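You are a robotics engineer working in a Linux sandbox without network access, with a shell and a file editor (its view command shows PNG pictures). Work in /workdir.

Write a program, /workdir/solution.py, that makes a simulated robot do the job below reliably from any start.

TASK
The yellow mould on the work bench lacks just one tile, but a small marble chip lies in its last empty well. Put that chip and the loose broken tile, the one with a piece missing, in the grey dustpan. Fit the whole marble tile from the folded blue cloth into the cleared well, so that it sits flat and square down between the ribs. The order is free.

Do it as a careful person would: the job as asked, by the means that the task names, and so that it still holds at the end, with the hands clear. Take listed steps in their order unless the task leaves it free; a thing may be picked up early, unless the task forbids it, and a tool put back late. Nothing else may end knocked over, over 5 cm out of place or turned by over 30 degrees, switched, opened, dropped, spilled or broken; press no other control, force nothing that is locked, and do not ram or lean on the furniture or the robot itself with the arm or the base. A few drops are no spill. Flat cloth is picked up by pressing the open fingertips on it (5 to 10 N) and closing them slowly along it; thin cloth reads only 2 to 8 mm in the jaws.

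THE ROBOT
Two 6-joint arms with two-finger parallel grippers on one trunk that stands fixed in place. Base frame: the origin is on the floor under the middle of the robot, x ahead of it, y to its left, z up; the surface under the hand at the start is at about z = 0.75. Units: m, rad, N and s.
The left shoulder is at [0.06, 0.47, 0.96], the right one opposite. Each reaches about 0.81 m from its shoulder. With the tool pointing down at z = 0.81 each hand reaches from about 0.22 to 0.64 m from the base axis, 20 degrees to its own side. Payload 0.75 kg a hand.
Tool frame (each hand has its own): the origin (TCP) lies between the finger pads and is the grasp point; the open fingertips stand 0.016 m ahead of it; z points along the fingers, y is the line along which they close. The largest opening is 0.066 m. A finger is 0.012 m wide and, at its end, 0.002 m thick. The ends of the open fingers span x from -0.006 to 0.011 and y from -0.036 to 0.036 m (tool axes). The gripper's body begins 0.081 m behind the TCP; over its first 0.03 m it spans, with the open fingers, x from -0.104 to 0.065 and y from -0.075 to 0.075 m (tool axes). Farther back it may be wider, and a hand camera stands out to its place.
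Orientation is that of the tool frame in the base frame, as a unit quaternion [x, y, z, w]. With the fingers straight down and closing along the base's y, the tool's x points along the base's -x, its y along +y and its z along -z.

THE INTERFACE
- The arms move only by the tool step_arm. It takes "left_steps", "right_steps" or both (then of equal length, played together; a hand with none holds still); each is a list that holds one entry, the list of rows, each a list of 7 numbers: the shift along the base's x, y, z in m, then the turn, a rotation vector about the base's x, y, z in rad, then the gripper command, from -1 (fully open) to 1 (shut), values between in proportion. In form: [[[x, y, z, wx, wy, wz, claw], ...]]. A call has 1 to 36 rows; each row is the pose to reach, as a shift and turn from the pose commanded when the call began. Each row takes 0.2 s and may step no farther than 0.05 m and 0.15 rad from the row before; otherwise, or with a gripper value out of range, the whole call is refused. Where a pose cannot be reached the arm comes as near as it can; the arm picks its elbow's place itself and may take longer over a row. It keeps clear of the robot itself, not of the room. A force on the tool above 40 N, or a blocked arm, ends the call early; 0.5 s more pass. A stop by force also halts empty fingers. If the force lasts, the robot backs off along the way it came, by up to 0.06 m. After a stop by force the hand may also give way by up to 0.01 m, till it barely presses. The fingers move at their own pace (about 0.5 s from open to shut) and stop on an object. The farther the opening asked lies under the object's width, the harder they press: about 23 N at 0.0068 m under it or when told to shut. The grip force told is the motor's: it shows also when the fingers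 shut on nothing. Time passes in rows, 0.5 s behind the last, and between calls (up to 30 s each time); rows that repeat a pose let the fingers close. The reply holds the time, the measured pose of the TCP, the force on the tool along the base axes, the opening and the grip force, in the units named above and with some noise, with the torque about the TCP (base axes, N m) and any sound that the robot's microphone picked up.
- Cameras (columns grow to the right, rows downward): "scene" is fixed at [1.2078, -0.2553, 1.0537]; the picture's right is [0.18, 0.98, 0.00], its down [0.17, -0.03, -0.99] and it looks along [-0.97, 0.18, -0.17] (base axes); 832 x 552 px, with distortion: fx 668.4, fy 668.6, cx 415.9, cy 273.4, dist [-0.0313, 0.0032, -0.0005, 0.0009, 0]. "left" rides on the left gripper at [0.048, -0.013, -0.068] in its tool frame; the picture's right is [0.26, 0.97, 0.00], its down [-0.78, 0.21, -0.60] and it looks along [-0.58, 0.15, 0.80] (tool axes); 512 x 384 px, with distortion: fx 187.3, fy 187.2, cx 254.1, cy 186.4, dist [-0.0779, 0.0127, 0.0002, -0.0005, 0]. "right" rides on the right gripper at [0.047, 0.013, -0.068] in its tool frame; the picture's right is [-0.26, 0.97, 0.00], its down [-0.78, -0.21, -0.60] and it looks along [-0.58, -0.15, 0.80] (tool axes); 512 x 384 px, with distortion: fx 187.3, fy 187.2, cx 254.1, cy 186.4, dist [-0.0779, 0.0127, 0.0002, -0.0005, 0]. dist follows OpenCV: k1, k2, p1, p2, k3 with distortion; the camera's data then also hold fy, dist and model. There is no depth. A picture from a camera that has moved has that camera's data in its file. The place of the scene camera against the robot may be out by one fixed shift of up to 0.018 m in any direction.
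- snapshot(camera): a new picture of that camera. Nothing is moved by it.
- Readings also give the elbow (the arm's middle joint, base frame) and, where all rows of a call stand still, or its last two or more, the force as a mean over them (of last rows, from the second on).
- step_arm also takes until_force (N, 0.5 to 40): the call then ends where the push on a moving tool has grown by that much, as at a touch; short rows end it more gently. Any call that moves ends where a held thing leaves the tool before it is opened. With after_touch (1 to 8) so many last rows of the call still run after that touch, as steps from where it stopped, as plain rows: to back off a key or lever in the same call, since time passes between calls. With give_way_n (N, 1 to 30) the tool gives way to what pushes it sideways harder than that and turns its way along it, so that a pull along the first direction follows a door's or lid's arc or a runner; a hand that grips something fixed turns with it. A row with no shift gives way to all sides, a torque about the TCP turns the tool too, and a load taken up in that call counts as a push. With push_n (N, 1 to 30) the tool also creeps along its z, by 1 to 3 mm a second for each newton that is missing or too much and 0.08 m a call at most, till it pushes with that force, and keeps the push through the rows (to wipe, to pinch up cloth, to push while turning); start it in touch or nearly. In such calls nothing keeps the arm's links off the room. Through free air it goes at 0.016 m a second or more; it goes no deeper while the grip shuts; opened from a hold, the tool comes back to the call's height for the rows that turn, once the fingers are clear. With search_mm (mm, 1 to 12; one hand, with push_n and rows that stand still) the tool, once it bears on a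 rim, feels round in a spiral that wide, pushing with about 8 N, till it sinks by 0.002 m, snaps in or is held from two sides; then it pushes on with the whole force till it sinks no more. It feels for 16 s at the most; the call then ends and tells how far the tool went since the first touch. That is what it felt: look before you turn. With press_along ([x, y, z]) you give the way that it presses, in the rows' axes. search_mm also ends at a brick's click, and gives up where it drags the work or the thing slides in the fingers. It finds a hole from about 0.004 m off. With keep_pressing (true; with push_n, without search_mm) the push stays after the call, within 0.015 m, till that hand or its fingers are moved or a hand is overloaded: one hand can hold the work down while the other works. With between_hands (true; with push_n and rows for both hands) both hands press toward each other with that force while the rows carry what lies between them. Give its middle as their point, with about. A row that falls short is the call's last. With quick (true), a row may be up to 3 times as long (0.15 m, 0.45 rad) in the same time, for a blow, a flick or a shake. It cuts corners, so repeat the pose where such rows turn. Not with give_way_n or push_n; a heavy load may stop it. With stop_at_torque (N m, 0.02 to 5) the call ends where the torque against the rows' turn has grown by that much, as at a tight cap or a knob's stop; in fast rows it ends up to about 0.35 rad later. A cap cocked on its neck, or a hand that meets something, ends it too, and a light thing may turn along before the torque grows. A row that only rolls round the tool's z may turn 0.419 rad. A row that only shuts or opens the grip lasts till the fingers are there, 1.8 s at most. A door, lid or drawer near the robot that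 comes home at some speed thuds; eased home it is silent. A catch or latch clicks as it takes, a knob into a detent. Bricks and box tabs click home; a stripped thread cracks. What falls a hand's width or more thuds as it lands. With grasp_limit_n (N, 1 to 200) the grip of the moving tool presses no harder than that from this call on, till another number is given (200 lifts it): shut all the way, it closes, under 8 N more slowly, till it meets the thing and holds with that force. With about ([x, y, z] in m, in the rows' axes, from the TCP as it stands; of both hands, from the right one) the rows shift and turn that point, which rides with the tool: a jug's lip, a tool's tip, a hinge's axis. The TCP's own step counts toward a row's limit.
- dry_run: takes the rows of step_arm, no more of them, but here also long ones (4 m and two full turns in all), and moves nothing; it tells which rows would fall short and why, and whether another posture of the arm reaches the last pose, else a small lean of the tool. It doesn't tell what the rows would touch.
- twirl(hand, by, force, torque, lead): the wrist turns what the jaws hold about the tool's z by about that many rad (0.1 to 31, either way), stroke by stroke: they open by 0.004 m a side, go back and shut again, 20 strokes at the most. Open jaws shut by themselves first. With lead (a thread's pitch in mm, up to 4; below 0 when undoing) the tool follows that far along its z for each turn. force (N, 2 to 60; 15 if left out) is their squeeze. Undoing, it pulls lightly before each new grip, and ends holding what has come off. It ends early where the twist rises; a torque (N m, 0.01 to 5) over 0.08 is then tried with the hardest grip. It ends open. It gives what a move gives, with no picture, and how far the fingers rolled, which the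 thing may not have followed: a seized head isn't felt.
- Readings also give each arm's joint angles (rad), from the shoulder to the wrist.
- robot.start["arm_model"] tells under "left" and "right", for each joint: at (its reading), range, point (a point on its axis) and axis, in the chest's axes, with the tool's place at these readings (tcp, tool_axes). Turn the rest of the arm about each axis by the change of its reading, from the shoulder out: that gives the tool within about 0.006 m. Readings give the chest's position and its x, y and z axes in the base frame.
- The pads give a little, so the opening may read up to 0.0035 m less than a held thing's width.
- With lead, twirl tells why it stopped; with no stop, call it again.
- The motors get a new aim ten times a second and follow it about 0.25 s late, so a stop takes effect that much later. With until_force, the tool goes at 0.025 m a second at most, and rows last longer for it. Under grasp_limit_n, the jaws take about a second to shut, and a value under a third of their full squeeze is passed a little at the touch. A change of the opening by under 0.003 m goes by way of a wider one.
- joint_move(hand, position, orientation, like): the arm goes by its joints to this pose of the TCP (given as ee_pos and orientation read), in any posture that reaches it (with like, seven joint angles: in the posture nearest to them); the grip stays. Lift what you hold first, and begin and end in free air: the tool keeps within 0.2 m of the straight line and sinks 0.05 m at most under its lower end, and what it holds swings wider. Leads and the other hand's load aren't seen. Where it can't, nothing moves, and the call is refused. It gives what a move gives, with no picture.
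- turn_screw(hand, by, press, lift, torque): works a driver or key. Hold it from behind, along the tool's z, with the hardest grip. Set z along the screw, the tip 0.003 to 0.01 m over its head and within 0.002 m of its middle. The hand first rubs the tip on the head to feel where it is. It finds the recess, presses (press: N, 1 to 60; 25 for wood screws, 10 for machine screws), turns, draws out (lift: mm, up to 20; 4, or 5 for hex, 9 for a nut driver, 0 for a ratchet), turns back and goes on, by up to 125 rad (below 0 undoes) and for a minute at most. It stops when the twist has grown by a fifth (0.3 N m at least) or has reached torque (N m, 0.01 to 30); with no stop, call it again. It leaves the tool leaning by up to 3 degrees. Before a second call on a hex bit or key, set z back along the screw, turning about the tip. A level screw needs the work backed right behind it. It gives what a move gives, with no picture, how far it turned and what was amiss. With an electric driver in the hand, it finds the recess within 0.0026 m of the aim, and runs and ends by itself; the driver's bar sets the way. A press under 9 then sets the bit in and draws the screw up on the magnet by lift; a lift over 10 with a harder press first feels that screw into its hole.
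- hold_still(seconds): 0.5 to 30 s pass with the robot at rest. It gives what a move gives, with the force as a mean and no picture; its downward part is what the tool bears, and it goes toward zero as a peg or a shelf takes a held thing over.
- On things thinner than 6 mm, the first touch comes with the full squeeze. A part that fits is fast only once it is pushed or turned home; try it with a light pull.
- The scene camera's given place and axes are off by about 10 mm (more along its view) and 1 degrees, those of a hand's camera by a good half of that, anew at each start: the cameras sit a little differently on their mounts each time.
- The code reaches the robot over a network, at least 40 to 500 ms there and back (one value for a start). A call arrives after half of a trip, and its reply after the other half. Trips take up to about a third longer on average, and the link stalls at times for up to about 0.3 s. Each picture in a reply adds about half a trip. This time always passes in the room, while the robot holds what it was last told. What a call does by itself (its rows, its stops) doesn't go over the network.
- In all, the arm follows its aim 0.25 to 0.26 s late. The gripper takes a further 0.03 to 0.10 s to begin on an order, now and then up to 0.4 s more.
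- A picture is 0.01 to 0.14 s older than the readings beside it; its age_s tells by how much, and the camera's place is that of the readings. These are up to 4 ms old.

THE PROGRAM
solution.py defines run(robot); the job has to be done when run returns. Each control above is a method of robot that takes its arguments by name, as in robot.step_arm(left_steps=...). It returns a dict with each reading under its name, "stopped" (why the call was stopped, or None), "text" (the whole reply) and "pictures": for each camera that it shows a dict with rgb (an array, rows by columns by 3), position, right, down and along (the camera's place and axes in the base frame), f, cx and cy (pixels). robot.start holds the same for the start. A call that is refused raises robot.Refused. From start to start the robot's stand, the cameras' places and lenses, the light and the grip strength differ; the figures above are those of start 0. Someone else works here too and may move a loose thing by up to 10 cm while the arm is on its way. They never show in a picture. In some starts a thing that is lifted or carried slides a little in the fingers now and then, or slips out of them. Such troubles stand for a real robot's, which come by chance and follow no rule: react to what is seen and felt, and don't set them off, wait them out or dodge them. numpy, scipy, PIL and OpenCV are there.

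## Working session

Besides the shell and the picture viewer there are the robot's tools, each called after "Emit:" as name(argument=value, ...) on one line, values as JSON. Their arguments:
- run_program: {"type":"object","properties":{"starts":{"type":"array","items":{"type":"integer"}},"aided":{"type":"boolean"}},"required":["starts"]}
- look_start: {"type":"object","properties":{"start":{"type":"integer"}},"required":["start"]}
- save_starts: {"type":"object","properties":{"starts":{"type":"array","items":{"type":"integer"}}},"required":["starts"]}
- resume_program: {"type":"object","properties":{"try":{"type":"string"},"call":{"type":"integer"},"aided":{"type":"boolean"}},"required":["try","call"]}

Start 0 reads:
time: 0.0
left_ee_pos: [0.2729, 0.0986, 1.0713]
left_orientation: [0.001, 1.0, 0.005, -0.002]
left_force: [1.1, 0.7, 0.1]
left_torque: [0.0, -0.06, -0.01]
left_gripper_width: 0.0659
left_finger_force: 0.0
left_joint angles: [1.051, 0.253, 0.0, 1.199, 0.0, 1.703, 1.049]
left_elbow: [0.1262, 0.3549, 1.2361]
right_ee_pos: [0.3966, -0.218, 1.0272]
right_orientation: [0.0, 1.0, -0.003, -0.004]
right_force: [-0.8, 0.1, 0.4]
right_torque: [-0.04, 0.0, -0.01]
right_gripper_width: 0.0659
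right_finger_force: 0.1
right_joint angles: [0.642, 0.218, 0.0, 1.395, 0.002, 1.539, 0.641]
right_elbow: [0.1589, -0.396, 1.2402]
chest position: [-0.0, 0.0, 0.9599]
chest axes: [[1.0, -0.0002, 0.0], [0.0002, 1.0, 0.0], [0.0, 0.0, 1.0]]
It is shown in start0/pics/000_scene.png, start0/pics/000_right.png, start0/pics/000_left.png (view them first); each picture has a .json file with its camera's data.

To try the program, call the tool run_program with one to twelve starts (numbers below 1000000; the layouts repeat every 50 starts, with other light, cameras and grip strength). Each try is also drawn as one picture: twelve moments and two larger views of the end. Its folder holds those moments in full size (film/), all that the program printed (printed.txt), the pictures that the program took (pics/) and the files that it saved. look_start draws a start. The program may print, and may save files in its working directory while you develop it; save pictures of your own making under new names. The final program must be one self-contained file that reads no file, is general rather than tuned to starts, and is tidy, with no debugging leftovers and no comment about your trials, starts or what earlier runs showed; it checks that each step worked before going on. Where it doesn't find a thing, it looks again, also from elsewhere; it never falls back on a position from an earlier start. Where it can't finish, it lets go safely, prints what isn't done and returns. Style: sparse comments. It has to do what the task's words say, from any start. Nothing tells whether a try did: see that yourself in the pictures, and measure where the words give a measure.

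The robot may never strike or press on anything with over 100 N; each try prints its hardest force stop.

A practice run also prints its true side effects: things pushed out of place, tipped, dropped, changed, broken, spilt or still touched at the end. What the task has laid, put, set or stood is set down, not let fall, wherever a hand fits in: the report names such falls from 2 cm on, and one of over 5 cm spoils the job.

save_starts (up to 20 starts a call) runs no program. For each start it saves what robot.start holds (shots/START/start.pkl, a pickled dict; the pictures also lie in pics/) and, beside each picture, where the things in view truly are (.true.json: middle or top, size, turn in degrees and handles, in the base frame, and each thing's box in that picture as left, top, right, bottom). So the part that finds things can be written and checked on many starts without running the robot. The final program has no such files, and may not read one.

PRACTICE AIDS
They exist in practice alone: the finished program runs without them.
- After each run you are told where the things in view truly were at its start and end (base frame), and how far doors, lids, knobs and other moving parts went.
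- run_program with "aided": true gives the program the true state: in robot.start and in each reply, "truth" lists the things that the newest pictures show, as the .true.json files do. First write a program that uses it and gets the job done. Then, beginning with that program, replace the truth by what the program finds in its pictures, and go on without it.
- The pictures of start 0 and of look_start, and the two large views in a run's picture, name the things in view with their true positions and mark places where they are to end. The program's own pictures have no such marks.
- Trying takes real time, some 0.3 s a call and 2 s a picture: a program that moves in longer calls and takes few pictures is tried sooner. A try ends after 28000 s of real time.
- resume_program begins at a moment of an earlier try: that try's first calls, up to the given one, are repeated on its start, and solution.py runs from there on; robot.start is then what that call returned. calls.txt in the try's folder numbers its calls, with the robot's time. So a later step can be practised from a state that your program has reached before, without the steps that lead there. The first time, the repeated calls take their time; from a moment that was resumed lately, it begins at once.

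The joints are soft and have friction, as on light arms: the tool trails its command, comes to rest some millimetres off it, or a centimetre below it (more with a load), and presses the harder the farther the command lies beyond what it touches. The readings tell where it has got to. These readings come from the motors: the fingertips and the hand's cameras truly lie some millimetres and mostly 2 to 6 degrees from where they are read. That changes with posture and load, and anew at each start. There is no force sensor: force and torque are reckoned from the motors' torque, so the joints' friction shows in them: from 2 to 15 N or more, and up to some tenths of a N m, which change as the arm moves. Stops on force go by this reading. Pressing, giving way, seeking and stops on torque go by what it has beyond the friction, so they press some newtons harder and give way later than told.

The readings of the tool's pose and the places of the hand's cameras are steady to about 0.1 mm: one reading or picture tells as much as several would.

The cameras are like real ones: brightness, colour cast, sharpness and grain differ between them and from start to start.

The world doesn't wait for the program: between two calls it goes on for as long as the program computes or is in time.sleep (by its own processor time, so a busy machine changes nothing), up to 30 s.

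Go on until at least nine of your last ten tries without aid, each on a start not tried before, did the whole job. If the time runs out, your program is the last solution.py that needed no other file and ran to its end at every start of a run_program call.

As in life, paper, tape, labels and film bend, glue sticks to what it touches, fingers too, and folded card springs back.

```bash
cd /workdir; ls -laR . | head -50; cat start0/pics/*.json; nproc; free -g; python3 -V; pip list 2>/dev/null | head -50
```

```text
.:
total 16
drwxr-xr-x  4 agent agent 4096 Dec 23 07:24 .
drwxr-xr-x 22 root  root  4096 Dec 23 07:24 ..
drwxr-xr-x  2 agent agent 4096 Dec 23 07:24 pics
drwxr-xr-x  3 agent agent 4096 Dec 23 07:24 start0

./pics:
total 8
drwxr-xr-x 2 agent agent 4096 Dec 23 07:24 .
drwxr-xr-x 4 agent agent 4096 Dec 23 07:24 ..

./start0:
total 12
drwxr-xr-x 3 agent agent 4096 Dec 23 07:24 .
drwxr-xr-x 4 agent agent 4096 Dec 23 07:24 ..
drwxr-xr-x 2 agent agent 4096 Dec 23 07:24 pics

./start0/pics:
total 1128
drwxr-xr-x 2 agent agent   4096 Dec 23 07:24 .
drwxr-xr-x 3 agent agent   4096 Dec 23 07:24 ..
-rw-r--r-- 1 agent agent    275 Jan  1  1970 000_left.json
-rw-r--r-- 1 agent agent 279177 Jan  1  1970 000_left.png
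-rw-r--r-- 1 agent agent    279 Jan  1  1970 000_right.json
-rw-r--r-- 1 agent agent 276067 Jan  1  1970 000_right.png
-rw-r--r-- 1 agent agent    277 Jan  1  1970 000_scene.json
-rw-r--r-- 1 agent agent 571914 Jan  1  1970 000_scene.png
{"position": [0.225, 0.0855, 1.1394], "right": [-0.2539, 0.9672, 0.0133], "down": [0.7799, 0.1965, 0.5942], "along": [0.5721, 0.1612, -0.8041], "f": 187.3, "cx": 254.1, "cy": 186.4, "fy": 187.2, "dist": [-0.0779, 0.0127, 0.0002, -0.0005, 0], "model": "radial", "age_s": 0.11}{"position": [0.3499, -0.2052, 1.0965], "right": [0.2563, 0.9665, -0.0075], "down": [0.7814, -0.2027, 0.5901], "along": [0.5689, -0.1571, -0.8073], "f": 187.3, "cx": 254.1, "cy": 186.4, "fy": 187.2, "dist": [-0.0779, 0.0127, 0.0002, -0.0005, 0], "model": "radial", "age_s": 0.12}{"position": [1.2078, -0.2553, 1.0537], "right": [0.1801, 0.9837, 0.0], "down": [0.1679, -0.0307, -0.9853], "along": [-0.9692, 0.1774, -0.1706], "f": 668.4, "cx": 415.9, "cy": 273.4, "fy": 668.6, "dist": [-0.0313, 0.0032, -0.0005, 0.0009, 0], "model": "radial", "age_s": 0.113}2
               total        used        free      shared  buff/cache   available
Mem:               3           0           3           0           0           3
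Swap:              0           0           0
Python 3.13.15
```

View /workdir/start0/pics/000_scene.png

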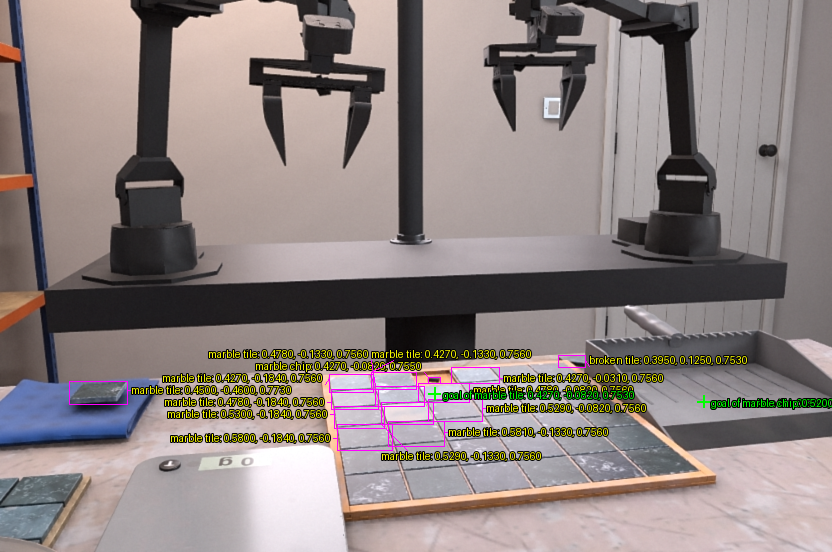

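View /workdir/start0/pics/000_right.png

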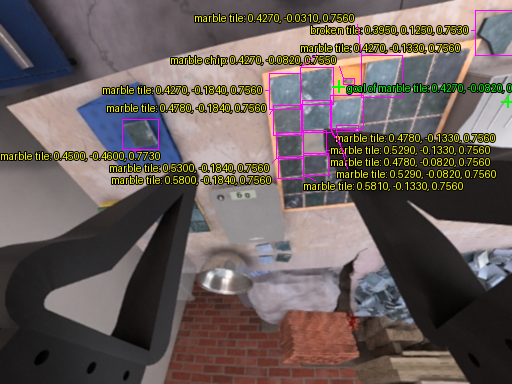

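View /workdir/start0/pics/000_left.png

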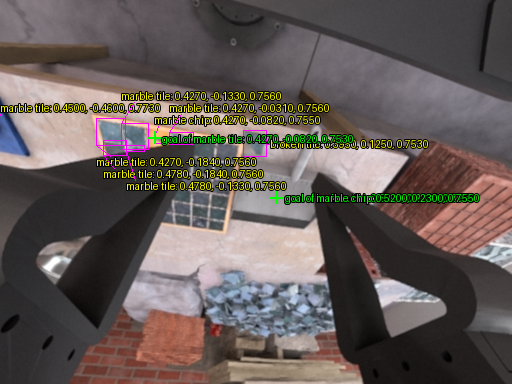

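Emit:
save_starts(starts=[0,1,2,3,4,5,6,7,8,9,10,11,12,13,14,15,16,17,18,19])

```text
shots/0: start.pkl, pics/000_scene.true.json, pics/000_right.true.json, pics/000_left.true.json
shots/1: start.pkl, pics/000_scene.true.json, pics/000_right.true.json, pics/000_left.true.json
shots/2: start.pkl, pics/000_scene.true.json, pics/000_right.true.json, pics/000_left.true.json
shots/3: start.pkl, pics/000_scene.true.json, pics/000_right.true.json, pics/000_left.true.json
shots/4: start.pkl, pics/000_scene.true.json, pics/000_right.true.json, pics/000_left.true.json
shots/5: start.pkl, pics/000_scene.true.json, pics/000_right.true.json, pics/000_left.true.json
shots/6: start.pkl, pics/000_scene.true.json, pics/000_right.true.json, pics/000_left.true.json
shots/7: start.pkl, pics/000_scene.true.json, pics/000_right.true.json, pics/000_left.true.json
shots/8: start.pkl, pics/000_scene.true.json, pics/000_right.true.json, pics/000_left.true.json
shots/9: start.pkl, pics/000_scene.true.json, pics/000_right.true.json, pics/000_left.true.json
shots/10: start.pkl, pics/000_scene.true.json, pics/000_right.true.json, pics/000_left.true.json
shots/11: start.pkl, pics/000_scene.true.json, pics/000_right.true.json, pics/000_left.true.json
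shots/12: start.pkl, pics/000_scene.true.json, pics/000_right.true.json, pics/000_left.true.json
shots/13: start.pkl, pics/000_scene.true.json, pics/000_right.true.json, pics/000_left.true.json
shots/14: start.pkl, pics/000_scene.true.json, pics/000_right.true.json, pics/000_left.true.json
shots/15: start.pkl, pics/000_scene.true.json, pics/000_right.true.json, pics/000_left.true.json
shots/16: start.pkl, pics/000_scene.true.json, pics/000_right.true.json, pics/000_left.true.json
shots/17: start.pkl, pics/000_scene.true.json, pics/000_right.true.json, pics/000_left.true.json
shots/18: start.pkl, pics/000_scene.true.json, pics/000_right.true.json, pics/000_left.true.json
shots/19: start.pkl, pics/000_scene.true.json, pics/000_right.true.json, pics/000_left.true.json
```

```bash
cd /workdir; ls -R shots | head -40; python3 -c "
import numpy, scipy, PIL, cv2
print(numpy.__version__, scipy.__version__, PIL.__version__, cv2.__version__)
try:
    import matplotlib; print('mpl')
except Exception as e: print(e)
try:
    import sklearn; print('sk')
except Exception as e: print(e)
try:
    import torch; print('torch')
except Exception as e: print(e)
"; df -h /workdir
```

```text
shots:
0
1
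10
11
12
13
14
15
16
17
18
19
2
3
4
5
6
7
8
9

shots/0:
pics
start.pkl

shots/0/pics:
000_left.json
000_left.png
000_left.true.json
000_right.json
000_right.png
000_right.true.json
000_scene.json
000_scene.png
000_scene.true.json

shots/1:
pics
start.pkl
2.3.5 1.16.1 12.3.0 4.12.0
No module named 'matplotlib'
No module named 'sklearn'
No module named 'torch'
Filesystem      Size  Used Avail Use% Mounted on
/dev/vda        252G  1.4G   80G   2% /
```

```bash
cd /workdir; cat shots/0/pics/000_scene.true.json; echo; python3 -c "
import pickle
s=pickle.load(open('shots/0/start.pkl','rb'))
for k,v in s.items():
    if k=='pictures':
        for c,p in v.items(): print(c,{a:(b if a!='rgb' else b.shape) for a,b in p.items()})
    else: print(k,repr(v))
"
```

```text
{"time_s": 0.0, "things": [{"name": "broken tile", "centre": [0.395, 0.125, 0.753], "size": [0.048, 0.048, 0.006], "yaw": -90.0, "tilt": 0, "foot_top_z": [0.75, 0.756], "box": [558, 355, 585, 367]}, {"name": "dustpan", "top": [0.52, 0.23, 0.755], "size": [0.143, 0.202], "yaw": 0.0}, {"name": "marble chip", "centre": [0.427, -0.082, 0.755], "size": [0.016, 0.01, 0.005], "yaw": -90.0, "tilt": 0, "foot_top_z": [0.753, 0.758], "box": [428, 377, 440, 383]}, {"name": "marble tile", "centre": [0.45, -0.46, 0.773], "size": [0.048, 0.048, 0.006], "yaw": -90.0, "tilt": 0, "foot_top_z": [0.77, 0.776], "box": [69, 381, 127, 404]}, {"name": "first row third well", "top": [0.427, -0.082, 0.753], "size": [0.049, 0.049], "yaw": 90.0}, {"name": "marble tile", "centre": [0.427, -0.184, 0.756], "size": [0.048, 0.048, 0.006], "yaw": -90.0, "tilt": 0, "foot_top_z": [0.753, 0.759], "box": [329, 374, 373, 392]}, {"name": "marble tile", "centre": [0.478, -0.184, 0.756], "size": [0.048, 0.048, 0.006], "yaw": -90.0, "tilt": 0, "foot_top_z":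 [0.753, 0.759], "box": [331, 389, 378, 409]}, {"name": "marble tile", "centre": [0.427, -0.133, 0.756], "size": [0.048, 0.048, 0.006], "yaw": -90.0, "tilt": 0, "foot_top_z": [0.753, 0.759], "box": [371, 372, 416, 389]}, {"name": "marble tile", "centre": [0.478, -0.133, 0.756], "size": [0.048, 0.048, 0.006], "yaw": 180.0, "tilt": 0, "foot_top_z": [0.753, 0.759], "box": [375, 386, 424, 406]}, {"name": "marble tile", "centre": [0.53, -0.184, 0.756], "size": [0.048, 0.048, 0.006], "yaw": 180.0, "tilt": 0, "foot_top_z": [0.753, 0.759], "box": [334, 406, 384, 428]}, {"name": "marble tile", "centre": [0.529, -0.133, 0.756], "size": [0.048, 0.048, 0.006], "yaw": -90.0, "tilt": 0, "foot_top_z": [0.753, 0.759], "box": [381, 402, 433, 424]}, {"name": "marble tile", "centre": [0.478, -0.082, 0.756], "size": [0.048, 0.048, 0.006], "yaw": -90.0, "tilt": 0, "foot_top_z": [0.753, 0.759], "box": [418, 383, 469, 402]}, {"name": "marble tile", "centre": [0.58, -0.184, 0.756], "size": [0.048, 0.048, 0.006], "yaw": 180.0, "tilt": 0, "foot_top_z": [0.753, 0.759], "box": [337, 424, 392, 450]}, {"name": "marble tile", "centre": [0.427, -0.031, 0.756], "size": [0.048, 0.048, 0.006], "yaw": -90.0, "tilt": 0, "foot_top_z": [0.753, 0.759], "box": [451, 367, 499, 383]}, {"name": "marble tile", "centre": [0.529, -0.082, 0.756], "size": [0.048, 0.048, 0.006], "yaw": -90.0, "tilt": 0, "foot_top_z": [0.753, 0.759], "box": [428, 399, 482, 421]}, {"name": "marble tile", "centre": [0.581, -0.133, 0.756], "size": [0.048, 0.048, 0.006], "yaw": 90.0, "tilt": 0, "foot_top_z": [0.753, 0.759], "box": [388, 421, 444, 446]}]}
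stopped None
text 'time: 0.0\nleft_ee_pos: [0.2729, 0.0986, 1.0713]\nleft_orientation: [0.001, 1.0, 0.005, -0.002]\nleft_force: [1.1, 0.7, 0.1]\nleft_torque: [0.0, -0.06, -0.01]\nleft_gripper_width: 0.0659\nleft_finger_force: 0.0\nleft_joint angles: [1.051, 0.253, 0.0, 1.199, 0.0, 1.703, 1.049]\nleft_elbow: [0.1262, 0.3549, 1.2361]\nright_ee_pos: [0.3966, -0.218, 1.0272]\nright_orientation: [0.0, 1.0, -0.003, -0.004]\nright_force: [-0.8, 0.1, 0.4]\nright_torque: [-0.04, 0.0, -0.01]\nright_gripper_width: 0.0659\nright_finger_force: 0.1\nright_joint angles: [0.642, 0.218, 0.0, 1.395, 0.002, 1.539, 0.641]\nright_elbow: [0.1589, -0.396, 1.2402]\nchest position: [-0.0, 0.0, 0.9599]\nchest axes: [[1.0, -0.0002, 0.0], [0.0002, 1.0, 0.0], [0.0, 0.0, 1.0]]'
time 0.0
left_ee_pos [0.2729, 0.0986, 1.0713]
left_orientation [0.001, 1.0, 0.005, -0.002]
left_force [1.1, 0.7, 0.1]
left_torque [0.0, -0.06, -0.01]
left_gripper_width 0.0659
left_finger_force 0.0
left_joint angles [1.051, 0.253, 0.0, 1.199, 0.0, 1.703, 1.049]
left_elbow [0.1262, 0.3549, 1.2361]
right_ee_pos [0.3966, -0.218, 1.0272]
right_orientation [0.0, 1.0, -0.003, -0.004]
right_force [-0.8, 0.1, 0.4]
right_torque [-0.04, 0.0, -0.01]
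right_gripper_width 0.0659
right_finger_force 0.1
right_joint angles [0.642, 0.218, 0.0, 1.395, 0.002, 1.539, 0.641]
right_elbow [0.1589, -0.396, 1.2402]
chest position [-0.0, 0.0, 0.9599]
chest axes [[1.0, -0.0002, 0.0], [0.0002, 1.0, 0.0], [0.0, 0.0, 1.0]]
scene {'position': array([ 1.2078, -0.2553,  1.0537]), 'right': array([0.1801, 0.9837, 0.    ]), 'down': array([ 0.1679, -0.0307, -0.9853]), 'along': array([-0.9692,  0.1774, -0.1706]), 'f': 668.4, 'cx': 415.9, 'cy': 273.4, 'fy': 668.6, 'dist': array([-0.0313,  0.0032, -0.0005,  0.0009,  0.    ]), 'model': 'radial', 'age_s': 0.113, 'rgb': (552, 832, 3)}
right {'position': array([ 0.3499, -0.2052,  1.0965]), 'right': array([ 0.2563,  0.9665, -0.0075]), 'down': array([ 0.7814, -0.2027,  0.5901]), 'along': array([ 0.5689, -0.1571, -0.8073]), 'f': 187.3, 'cx': 254.1, 'cy': 186.4, 'fy': 187.2, 'dist': array([-0.0779,  0.0127,  0.0002, -0.0005,  0.    ]), 'model': 'radial', 'age_s': 0.12, 'rgb': (384, 512, 3)}
left {'position': array([0.225 , 0.0855, 1.1394]), 'right': array([-0.2539,  0.9672,  0.0133]), 'down': array([0.7799, 0.1965, 0.5942]), 'along': array([ 0.5721,  0.1612, -0.8041]), 'f': 187.3, 'cx': 254.1, 'cy': 186.4, 'fy': 187.2, 'dist': array([-0.0779,  0.0127,  0.0002, -0.0005,  0.    ]), 'model': 'radial', 'age_s': 0.11, 'rgb': (384, 512, 3)}
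arm_model {'left': {'at': [1.04999, 0.25307, 0.00017, 1.19869, 0.00017, 1.70292, 1.04824], 'range': [[-3.05433, 3.05433], [-1.81514, 1.22173], [0.0, 0.0], [0.03491, 3.10669], [-3.05433, 3.05433], [-1.8326, 2.19911], [-3.05433, 3.05433]], 'point': [[0.06, 0.47, -0.048], [0.06, 0.47, 0.0], [0.06, 0.47, 0.0], [0.1261, 0.3549, 0.2755], [0.2249, 0.1826, 0.2993], [0.2743, 0.0965, 0.3112], [0.2736, 0.0977, 0.2064]], 'axis': [[0.0, 0.0, -1.0], [0.8674, 0.4976, 0.0], [0.0, 0.0, 0.0], [0.8674, 0.4976, 0.0], [-0.4941, 0.8613, -0.1187], [0.8674, 0.4976, -0.0001], [0.0066, -0.0113, 0.9999]], 'slides': [False, False, False, False, False, False, False], 'tcp': [0.2731, 0.0987, 0.1114], 'tool_axes': [[-1.0, 0.0009, 0.0058], [0.001, 0.9999, 0.0113], [-0.0058, 0.0113, -0.9999]]}, 'right': {'at': [0.64246, 0.21852, 0.0, 1.39487, 0.00122, 1.54008, 0.64106], 'range': [[-3.05433, 3.05433], [-1.81514, 1.22173], [0.0, 0.0], [0.03491, 3.10669], [-3.05433, 3.05433], [-1.8326, 2.19911], [-3.05433, 3.05433]], 'point': [[0.06, -0.47, -0.0481], [0.06, -0.47, 0.0], [0.06, -0.47, 0.0], [0.1586, -0.3962, 0.28], [0.3186, -0.2765, 0.2715], [0.3986, -0.2166, 0.2672], [0.3975, -0.2172, 0.1625]], 'axis': [[0.0, 0.0, 1.0], [-0.5992, 0.8006, 0.0], [0.0, 0.0, 0.0], [-0.5992, 0.8006, 0.0], [0.7999, 0.5987, -0.0425], [-0.5992, 0.8006, 0.0011], [-0.0101, -0.0061, -0.9999]], 'slides': [False, False, False, False, False, False, False], 'tcp': [0.3966, -0.2178, 0.0675], 'tool_axes': [[-1.0, -0.0005, 0.0093], [-0.0006, 1.0, -0.0061], [-0.0093, -0.0061, -0.9999]]}}
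```

```bash
cd /workdir; mkdir -p tmp; cat > montage.py <<'E'
import sys,cv2,numpy as np
def montage(ims,cols,out,scale=1.0):
    ims=[cv2.resize(i,None,fx=scale,fy=scale,interpolation=cv2.INTER_AREA if scale<1 else cv2.INTER_CUBIC) if scale!=1 else i for i in ims]
    h=max(i.shape[0] for i in ims); w=max(i.shape[1] for i in ims)
    rows=(len(ims)+cols-1)//cols
    M=np.zeros((rows*h,cols*w,3),np.uint8)
    for k,i in enumerate(ims):
        if i.ndim==2: i=cv2.cvtColor(i,cv2.COLOR_GRAY2BGR)
        r,c=divmod(k,cols); M[r*h:r*h+i.shape[0],c*w:c*w+i.shape[1]]=i
    cv2.imwrite(out,M)
E
python3 -c "
from montage import *
for a in (0,10):
    ims=[]
    for s in range(a,a+10):
        i=cv2.imread(f'shots/{s}/pics/000_scene.png')[230:]
        cv2.putText(i,str(s),(5,20),0,0.7,(0,255,255),2); ims.append(i)
    montage(ims,2,f'tmp/scenes{a}.png')
"
```

```text
(no output)
```

View /workdir/tmp/scenes0.png

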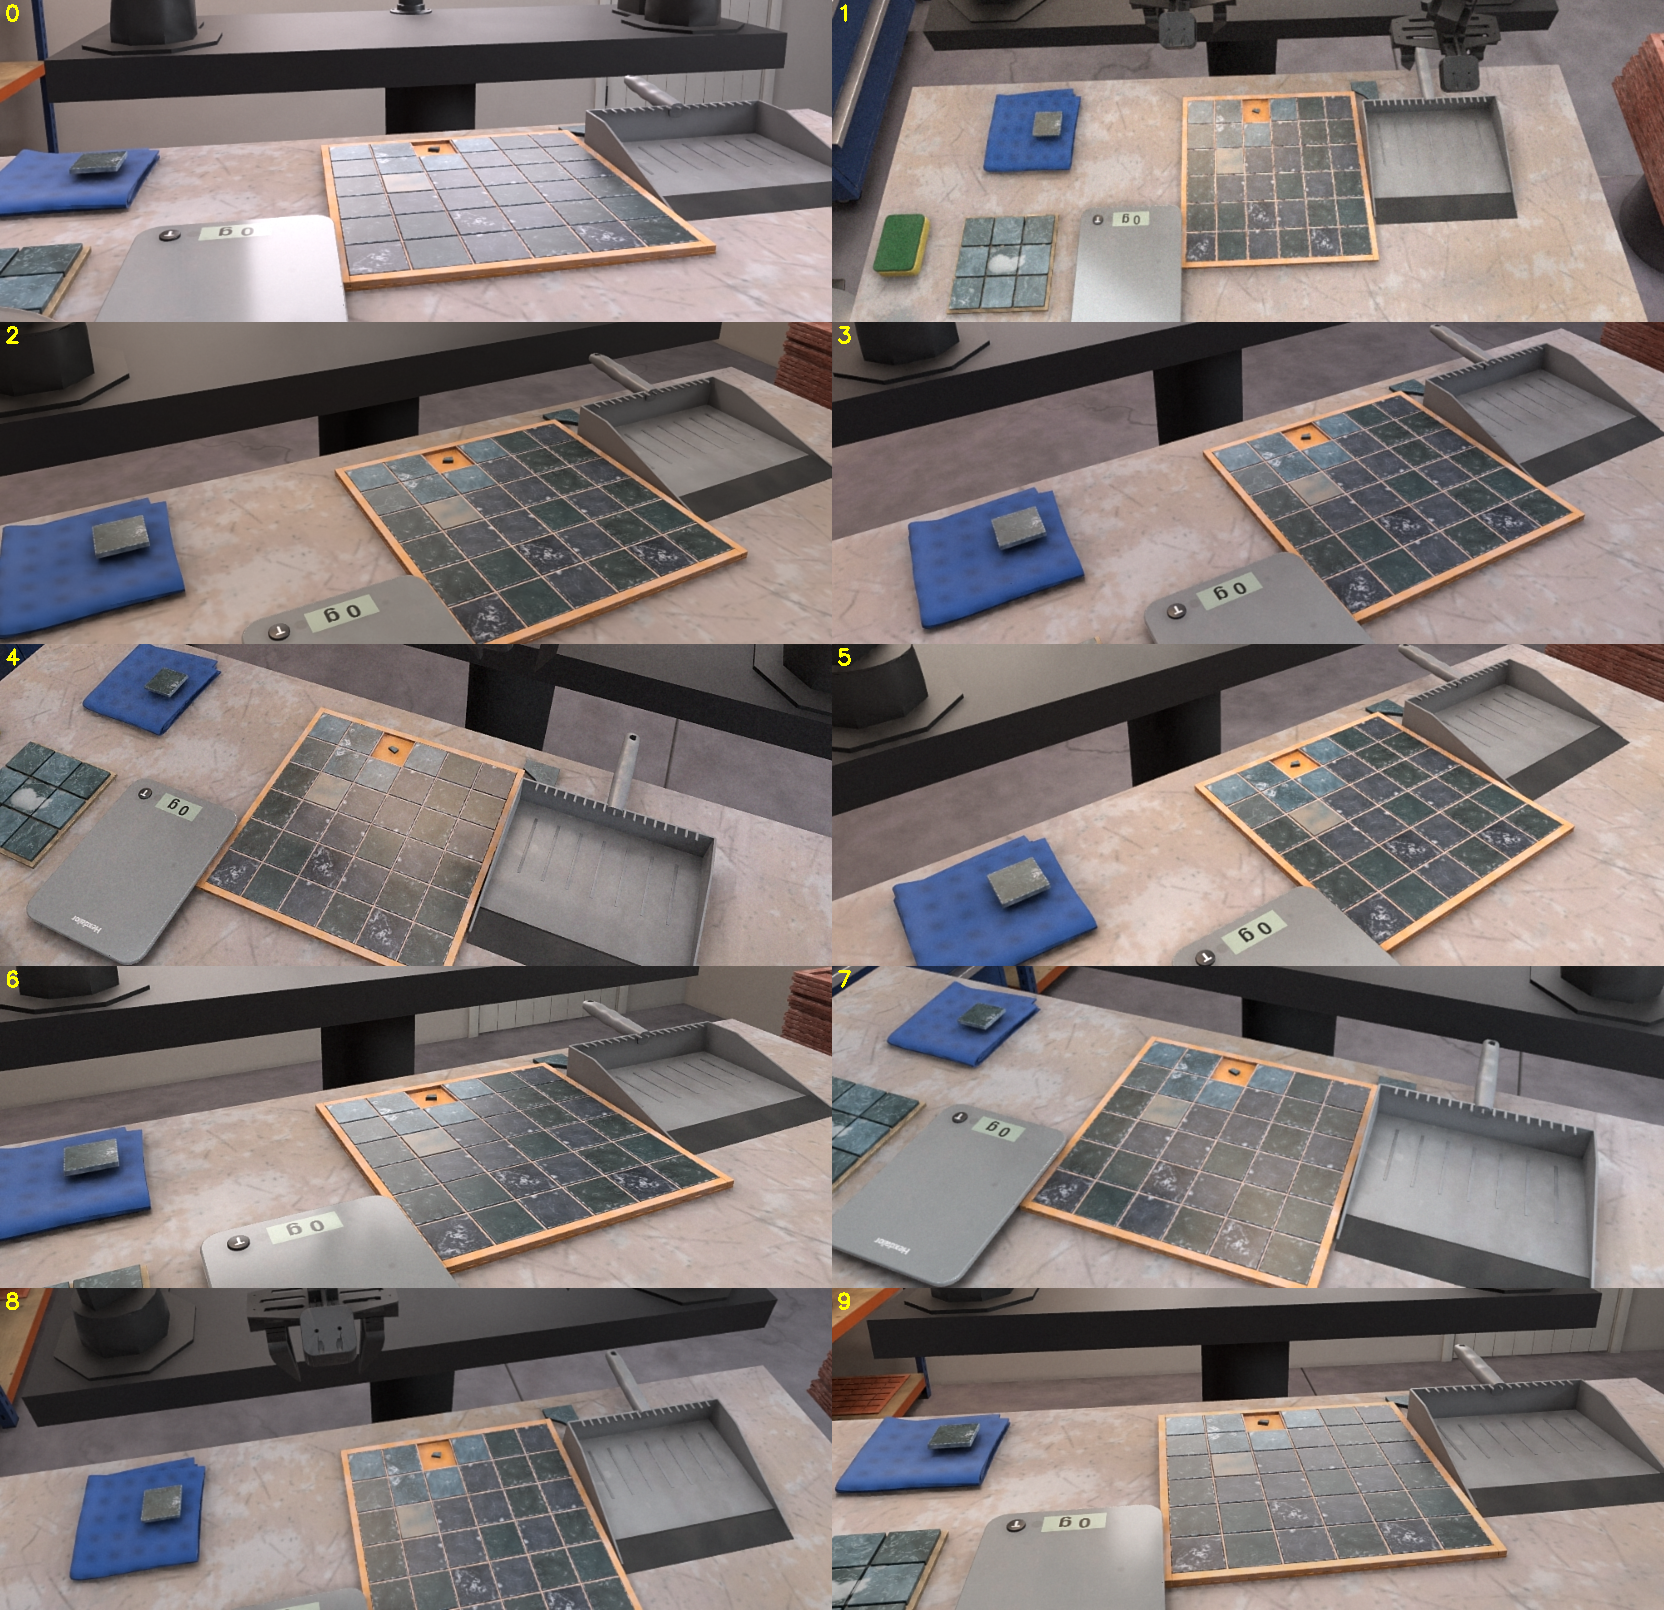

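View /workdir/tmp/scenes10.png

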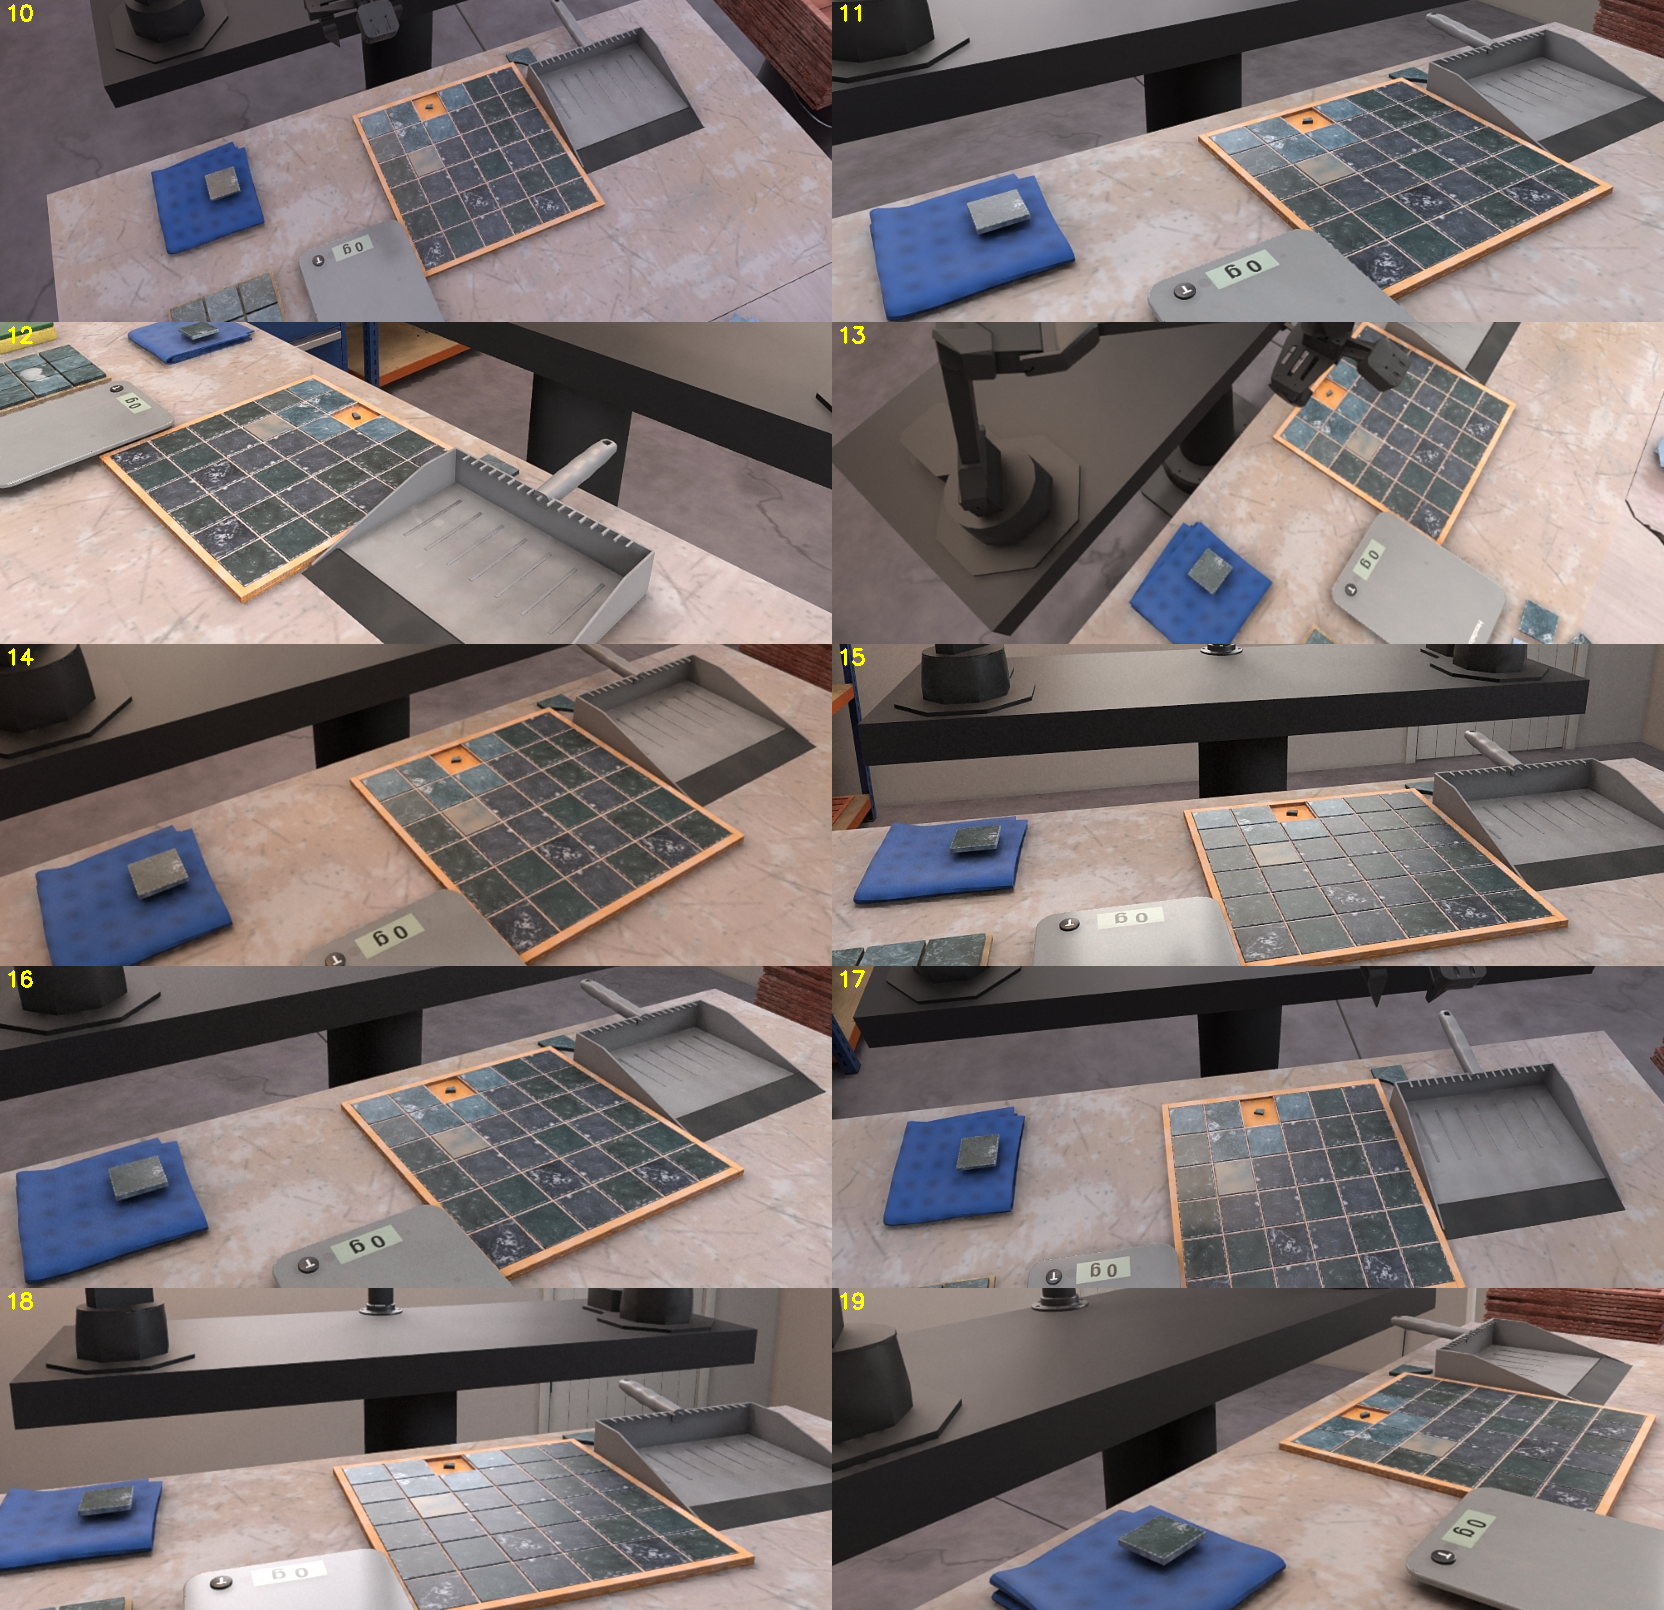

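```bash
cd /workdir; cat > truths.py <<'E'
import json,glob,sys,pickle
import numpy as np
for s in sorted(int(x.split('/')[1]) for x in glob.glob('shots/*')):
    T={}
    for c in ('scene','left','right'):
        for t in json.load(open(f'shots/{s}/pics/000_{c}.true.json'))['things']:
            n=t['name']
            p=t.get('centre',t.get('top'))
            if n=='marble tile':
                if p[2]>0.765: n='whole'
                else: continue
            T[n]=t
    st=pickle.load(open(f'shots/{s}/start.pkl','rb'))
    print(s,' | '.join(f"{n[:9]} {t.get('centre',t.get('top'))} {t['yaw']}" for n,t in sorted(T.items())), st['left_ee_pos'],st['right_ee_pos'], st['chest position'])
E
python3 truths.py; python3 -c "
from montage import *
ims=[]
for s in range(0,6):
  for c in ('left','right'):
    i=cv2.imread(f'shots/{s}/pics/000_{c}.png')
    cv2.putText(i,str(s)+c,(5,20),0,0.7,(0,255,255),2); ims.append(i)
montage(ims,4,f'tmp/hands.png')
"
```

```text
0 broken ti [0.395, 0.125, 0.753] -90.0 | dustpan [0.52, 0.23, 0.755] 0.0 | first row [0.427, -0.082, 0.753] 90.0 | marble ch [0.427, -0.082, 0.755] -90.0 | whole [0.45, -0.46, 0.773] -90.0 [0.2729, 0.0986, 1.0713] [0.3966, -0.218, 1.0272] [-0.0, 0.0, 0.9599]
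1 broken ti [0.295, 0.225, 0.753] -90.0 | dustpan [0.382, 0.33, 0.782] 0.0 | first row [0.328, 0.018, 0.753] 90.0 | marble ch [0.328, 0.018, 0.755] -90.0 | whole [0.35, -0.36, 0.773] -90.0 [0.3943, 0.2815, 0.9932] [0.3428, -0.0889, 1.0287] [0.0001, -0.0001, 0.9599]
2 broken ti [0.295, 0.175, 0.753] -90.0 | dustpan [0.382, 0.28, 0.782] 0.0 | first row [0.327, -0.032, 0.753] 90.0 | marble ch [0.327, -0.032, 0.755] -90.0 | whole [0.35, -0.41, 0.773] -90.0 [0.3241, 0.1434, 0.9953] [0.3166, -0.159, 1.0841] [0.0001, -0.0, 0.9601]
3 broken ti [0.395, 0.175, 0.753] -90.0 | dustpan [0.52, 0.28, 0.755] 0.0 | first row [0.427, -0.032, 0.753] 90.0 | marble ch [0.427, -0.032, 0.755] -90.0 | whole [0.45, -0.41, 0.773] -90.0 [0.338, 0.1057, 1.0213] [0.3693, -0.1965, 1.0249] [-0.0, -0.0001, 0.9598]
4 broken ti [0.345, 0.125, 0.753] -90.0 | dustpan [0.47, 0.23, 0.755] 0.0 | first row [0.377, -0.082, 0.753] 90.0 | marble ch [0.377, -0.082, 0.755] -90.0 | whole [0.4, -0.46, 0.773] -90.0 [0.3483, 0.0608, 0.9631] [0.3744, -0.1864, 0.9886] [-0.0001, 0.0, 0.9601]
5 broken ti [0.345, 0.175, 0.753] -90.0 | dustpan [0.47, 0.28, 0.755] 0.0 | first row [0.377, -0.032, 0.753] 90.0 | marble ch [0.377, -0.032, 0.755] -90.0 | whole [0.4, -0.41, 0.773] -90.0 [0.3296, 0.1288, 1.0085] [0.3109, -0.1699, 1.0676] [0.0, 0.0001, 0.9601]
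6 broken ti [0.395, 0.125, 0.753] -90.0 | dustpan [0.52, 0.23, 0.755] 0.0 | first row [0.427, -0.082, 0.753] 90.0 | marble ch [0.427, -0.082, 0.755] -90.0 | whole [0.45, -0.46, 0.773] -90.0 [0.2811, 0.0725, 1.0507] [0.3195, -0.1529, 1.0271] [0.0001, -0.0, 0.9599]
7 broken ti [0.295, 0.225, 0.753] -90.0 | dustpan [0.42, 0.33, 0.755] 0.0 | first row [0.328, 0.018, 0.753] 90.0 | marble ch [0.328, 0.018, 0.755] -90.0 | whole [0.35, -0.36, 0.773] -90.0 [0.3544, 0.2225, 1.0272] [0.3351, -0.1147, 1.0191] [-0.0002, -0.0, 0.96]
8 broken ti [0.295, 0.175, 0.753] -90.0 | dustpan [0.42, 0.28, 0.755] 0.0 | first row [0.327, -0.032, 0.753] 90.0 | marble ch [0.327, -0.032, 0.755] -90.0 | whole [0.35, -0.41, 0.773] -90.0 [0.3204, 0.1516, 1.0438] [0.3777, -0.1792, 1.0046] [-0.0, -0.0, 0.9602]
9 broken ti [0.395, 0.175, 0.753] -90.0 | dustpan [0.52, 0.28, 0.755] 0.0 | first row [0.427, -0.032, 0.753] 90.0 | marble ch [0.427, -0.032, 0.755] -90.0 | whole [0.45, -0.41, 0.773] -90.0 [0.3286, 0.1319, 0.9988] [0.3307, -0.1262, 0.9928] [-0.0001, -0.0002, 0.9601]
10 broken ti [0.345, 0.125, 0.753] -90.0 | dustpan [0.47, 0.23, 0.755] 0.0 | first row [0.377, -0.082, 0.753] 90.0 | marble ch [0.377, -0.082, 0.755] -90.0 | whole [0.4, -0.46, 0.773] -90.0 [0.3409, 0.0974, 1.0324] [0.3682, -0.1979, 0.9945] [-0.0, 0.0001, 0.9601]
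11 broken ti [0.345, 0.175, 0.753] -90.0 | dustpan [0.47, 0.28, 0.755] 0.0 | first row [0.377, -0.032, 0.753] 90.0 | marble ch [0.377, -0.032, 0.755] -90.0 | whole [0.4, -0.41, 0.773] -90.0 [0.3124, 0.1667, 1.0417] [0.3279, -0.1334, 0.9884] [0.0001, 0.0, 0.96]Traceback (most recent call last):
  File "/workdir/truths.py", line 14, in <module>
    print(s,' | '.join(f"{n[:9]} {t.get('centre',t.get('top'))} {t['yaw']}" for n,t in sorted(T.items())), st['left_ee_pos'],st['right_ee_pos'], st['chest position'])
            ~~~~~~~~~~^^^^^^^^^^^^^^^^^^^^^^^^^^^^^^^^^^^^^^^^^^^^^^^^^^^^^^^^^^^^^^^^^^^^^^^^^^^^^^^^^^^
  File "/workdir/truths.py", line 14, in <genexpr>
    print(s,' | '.join(f"{n[:9]} {t.get('centre',t.get('top'))} {t['yaw']}" for n,t in sorted(T.items())), st['left_ee_pos'],st['right_ee_pos'], st['chest position'])
                                                                 ~^^^^^^^
KeyError: 'yaw'
```

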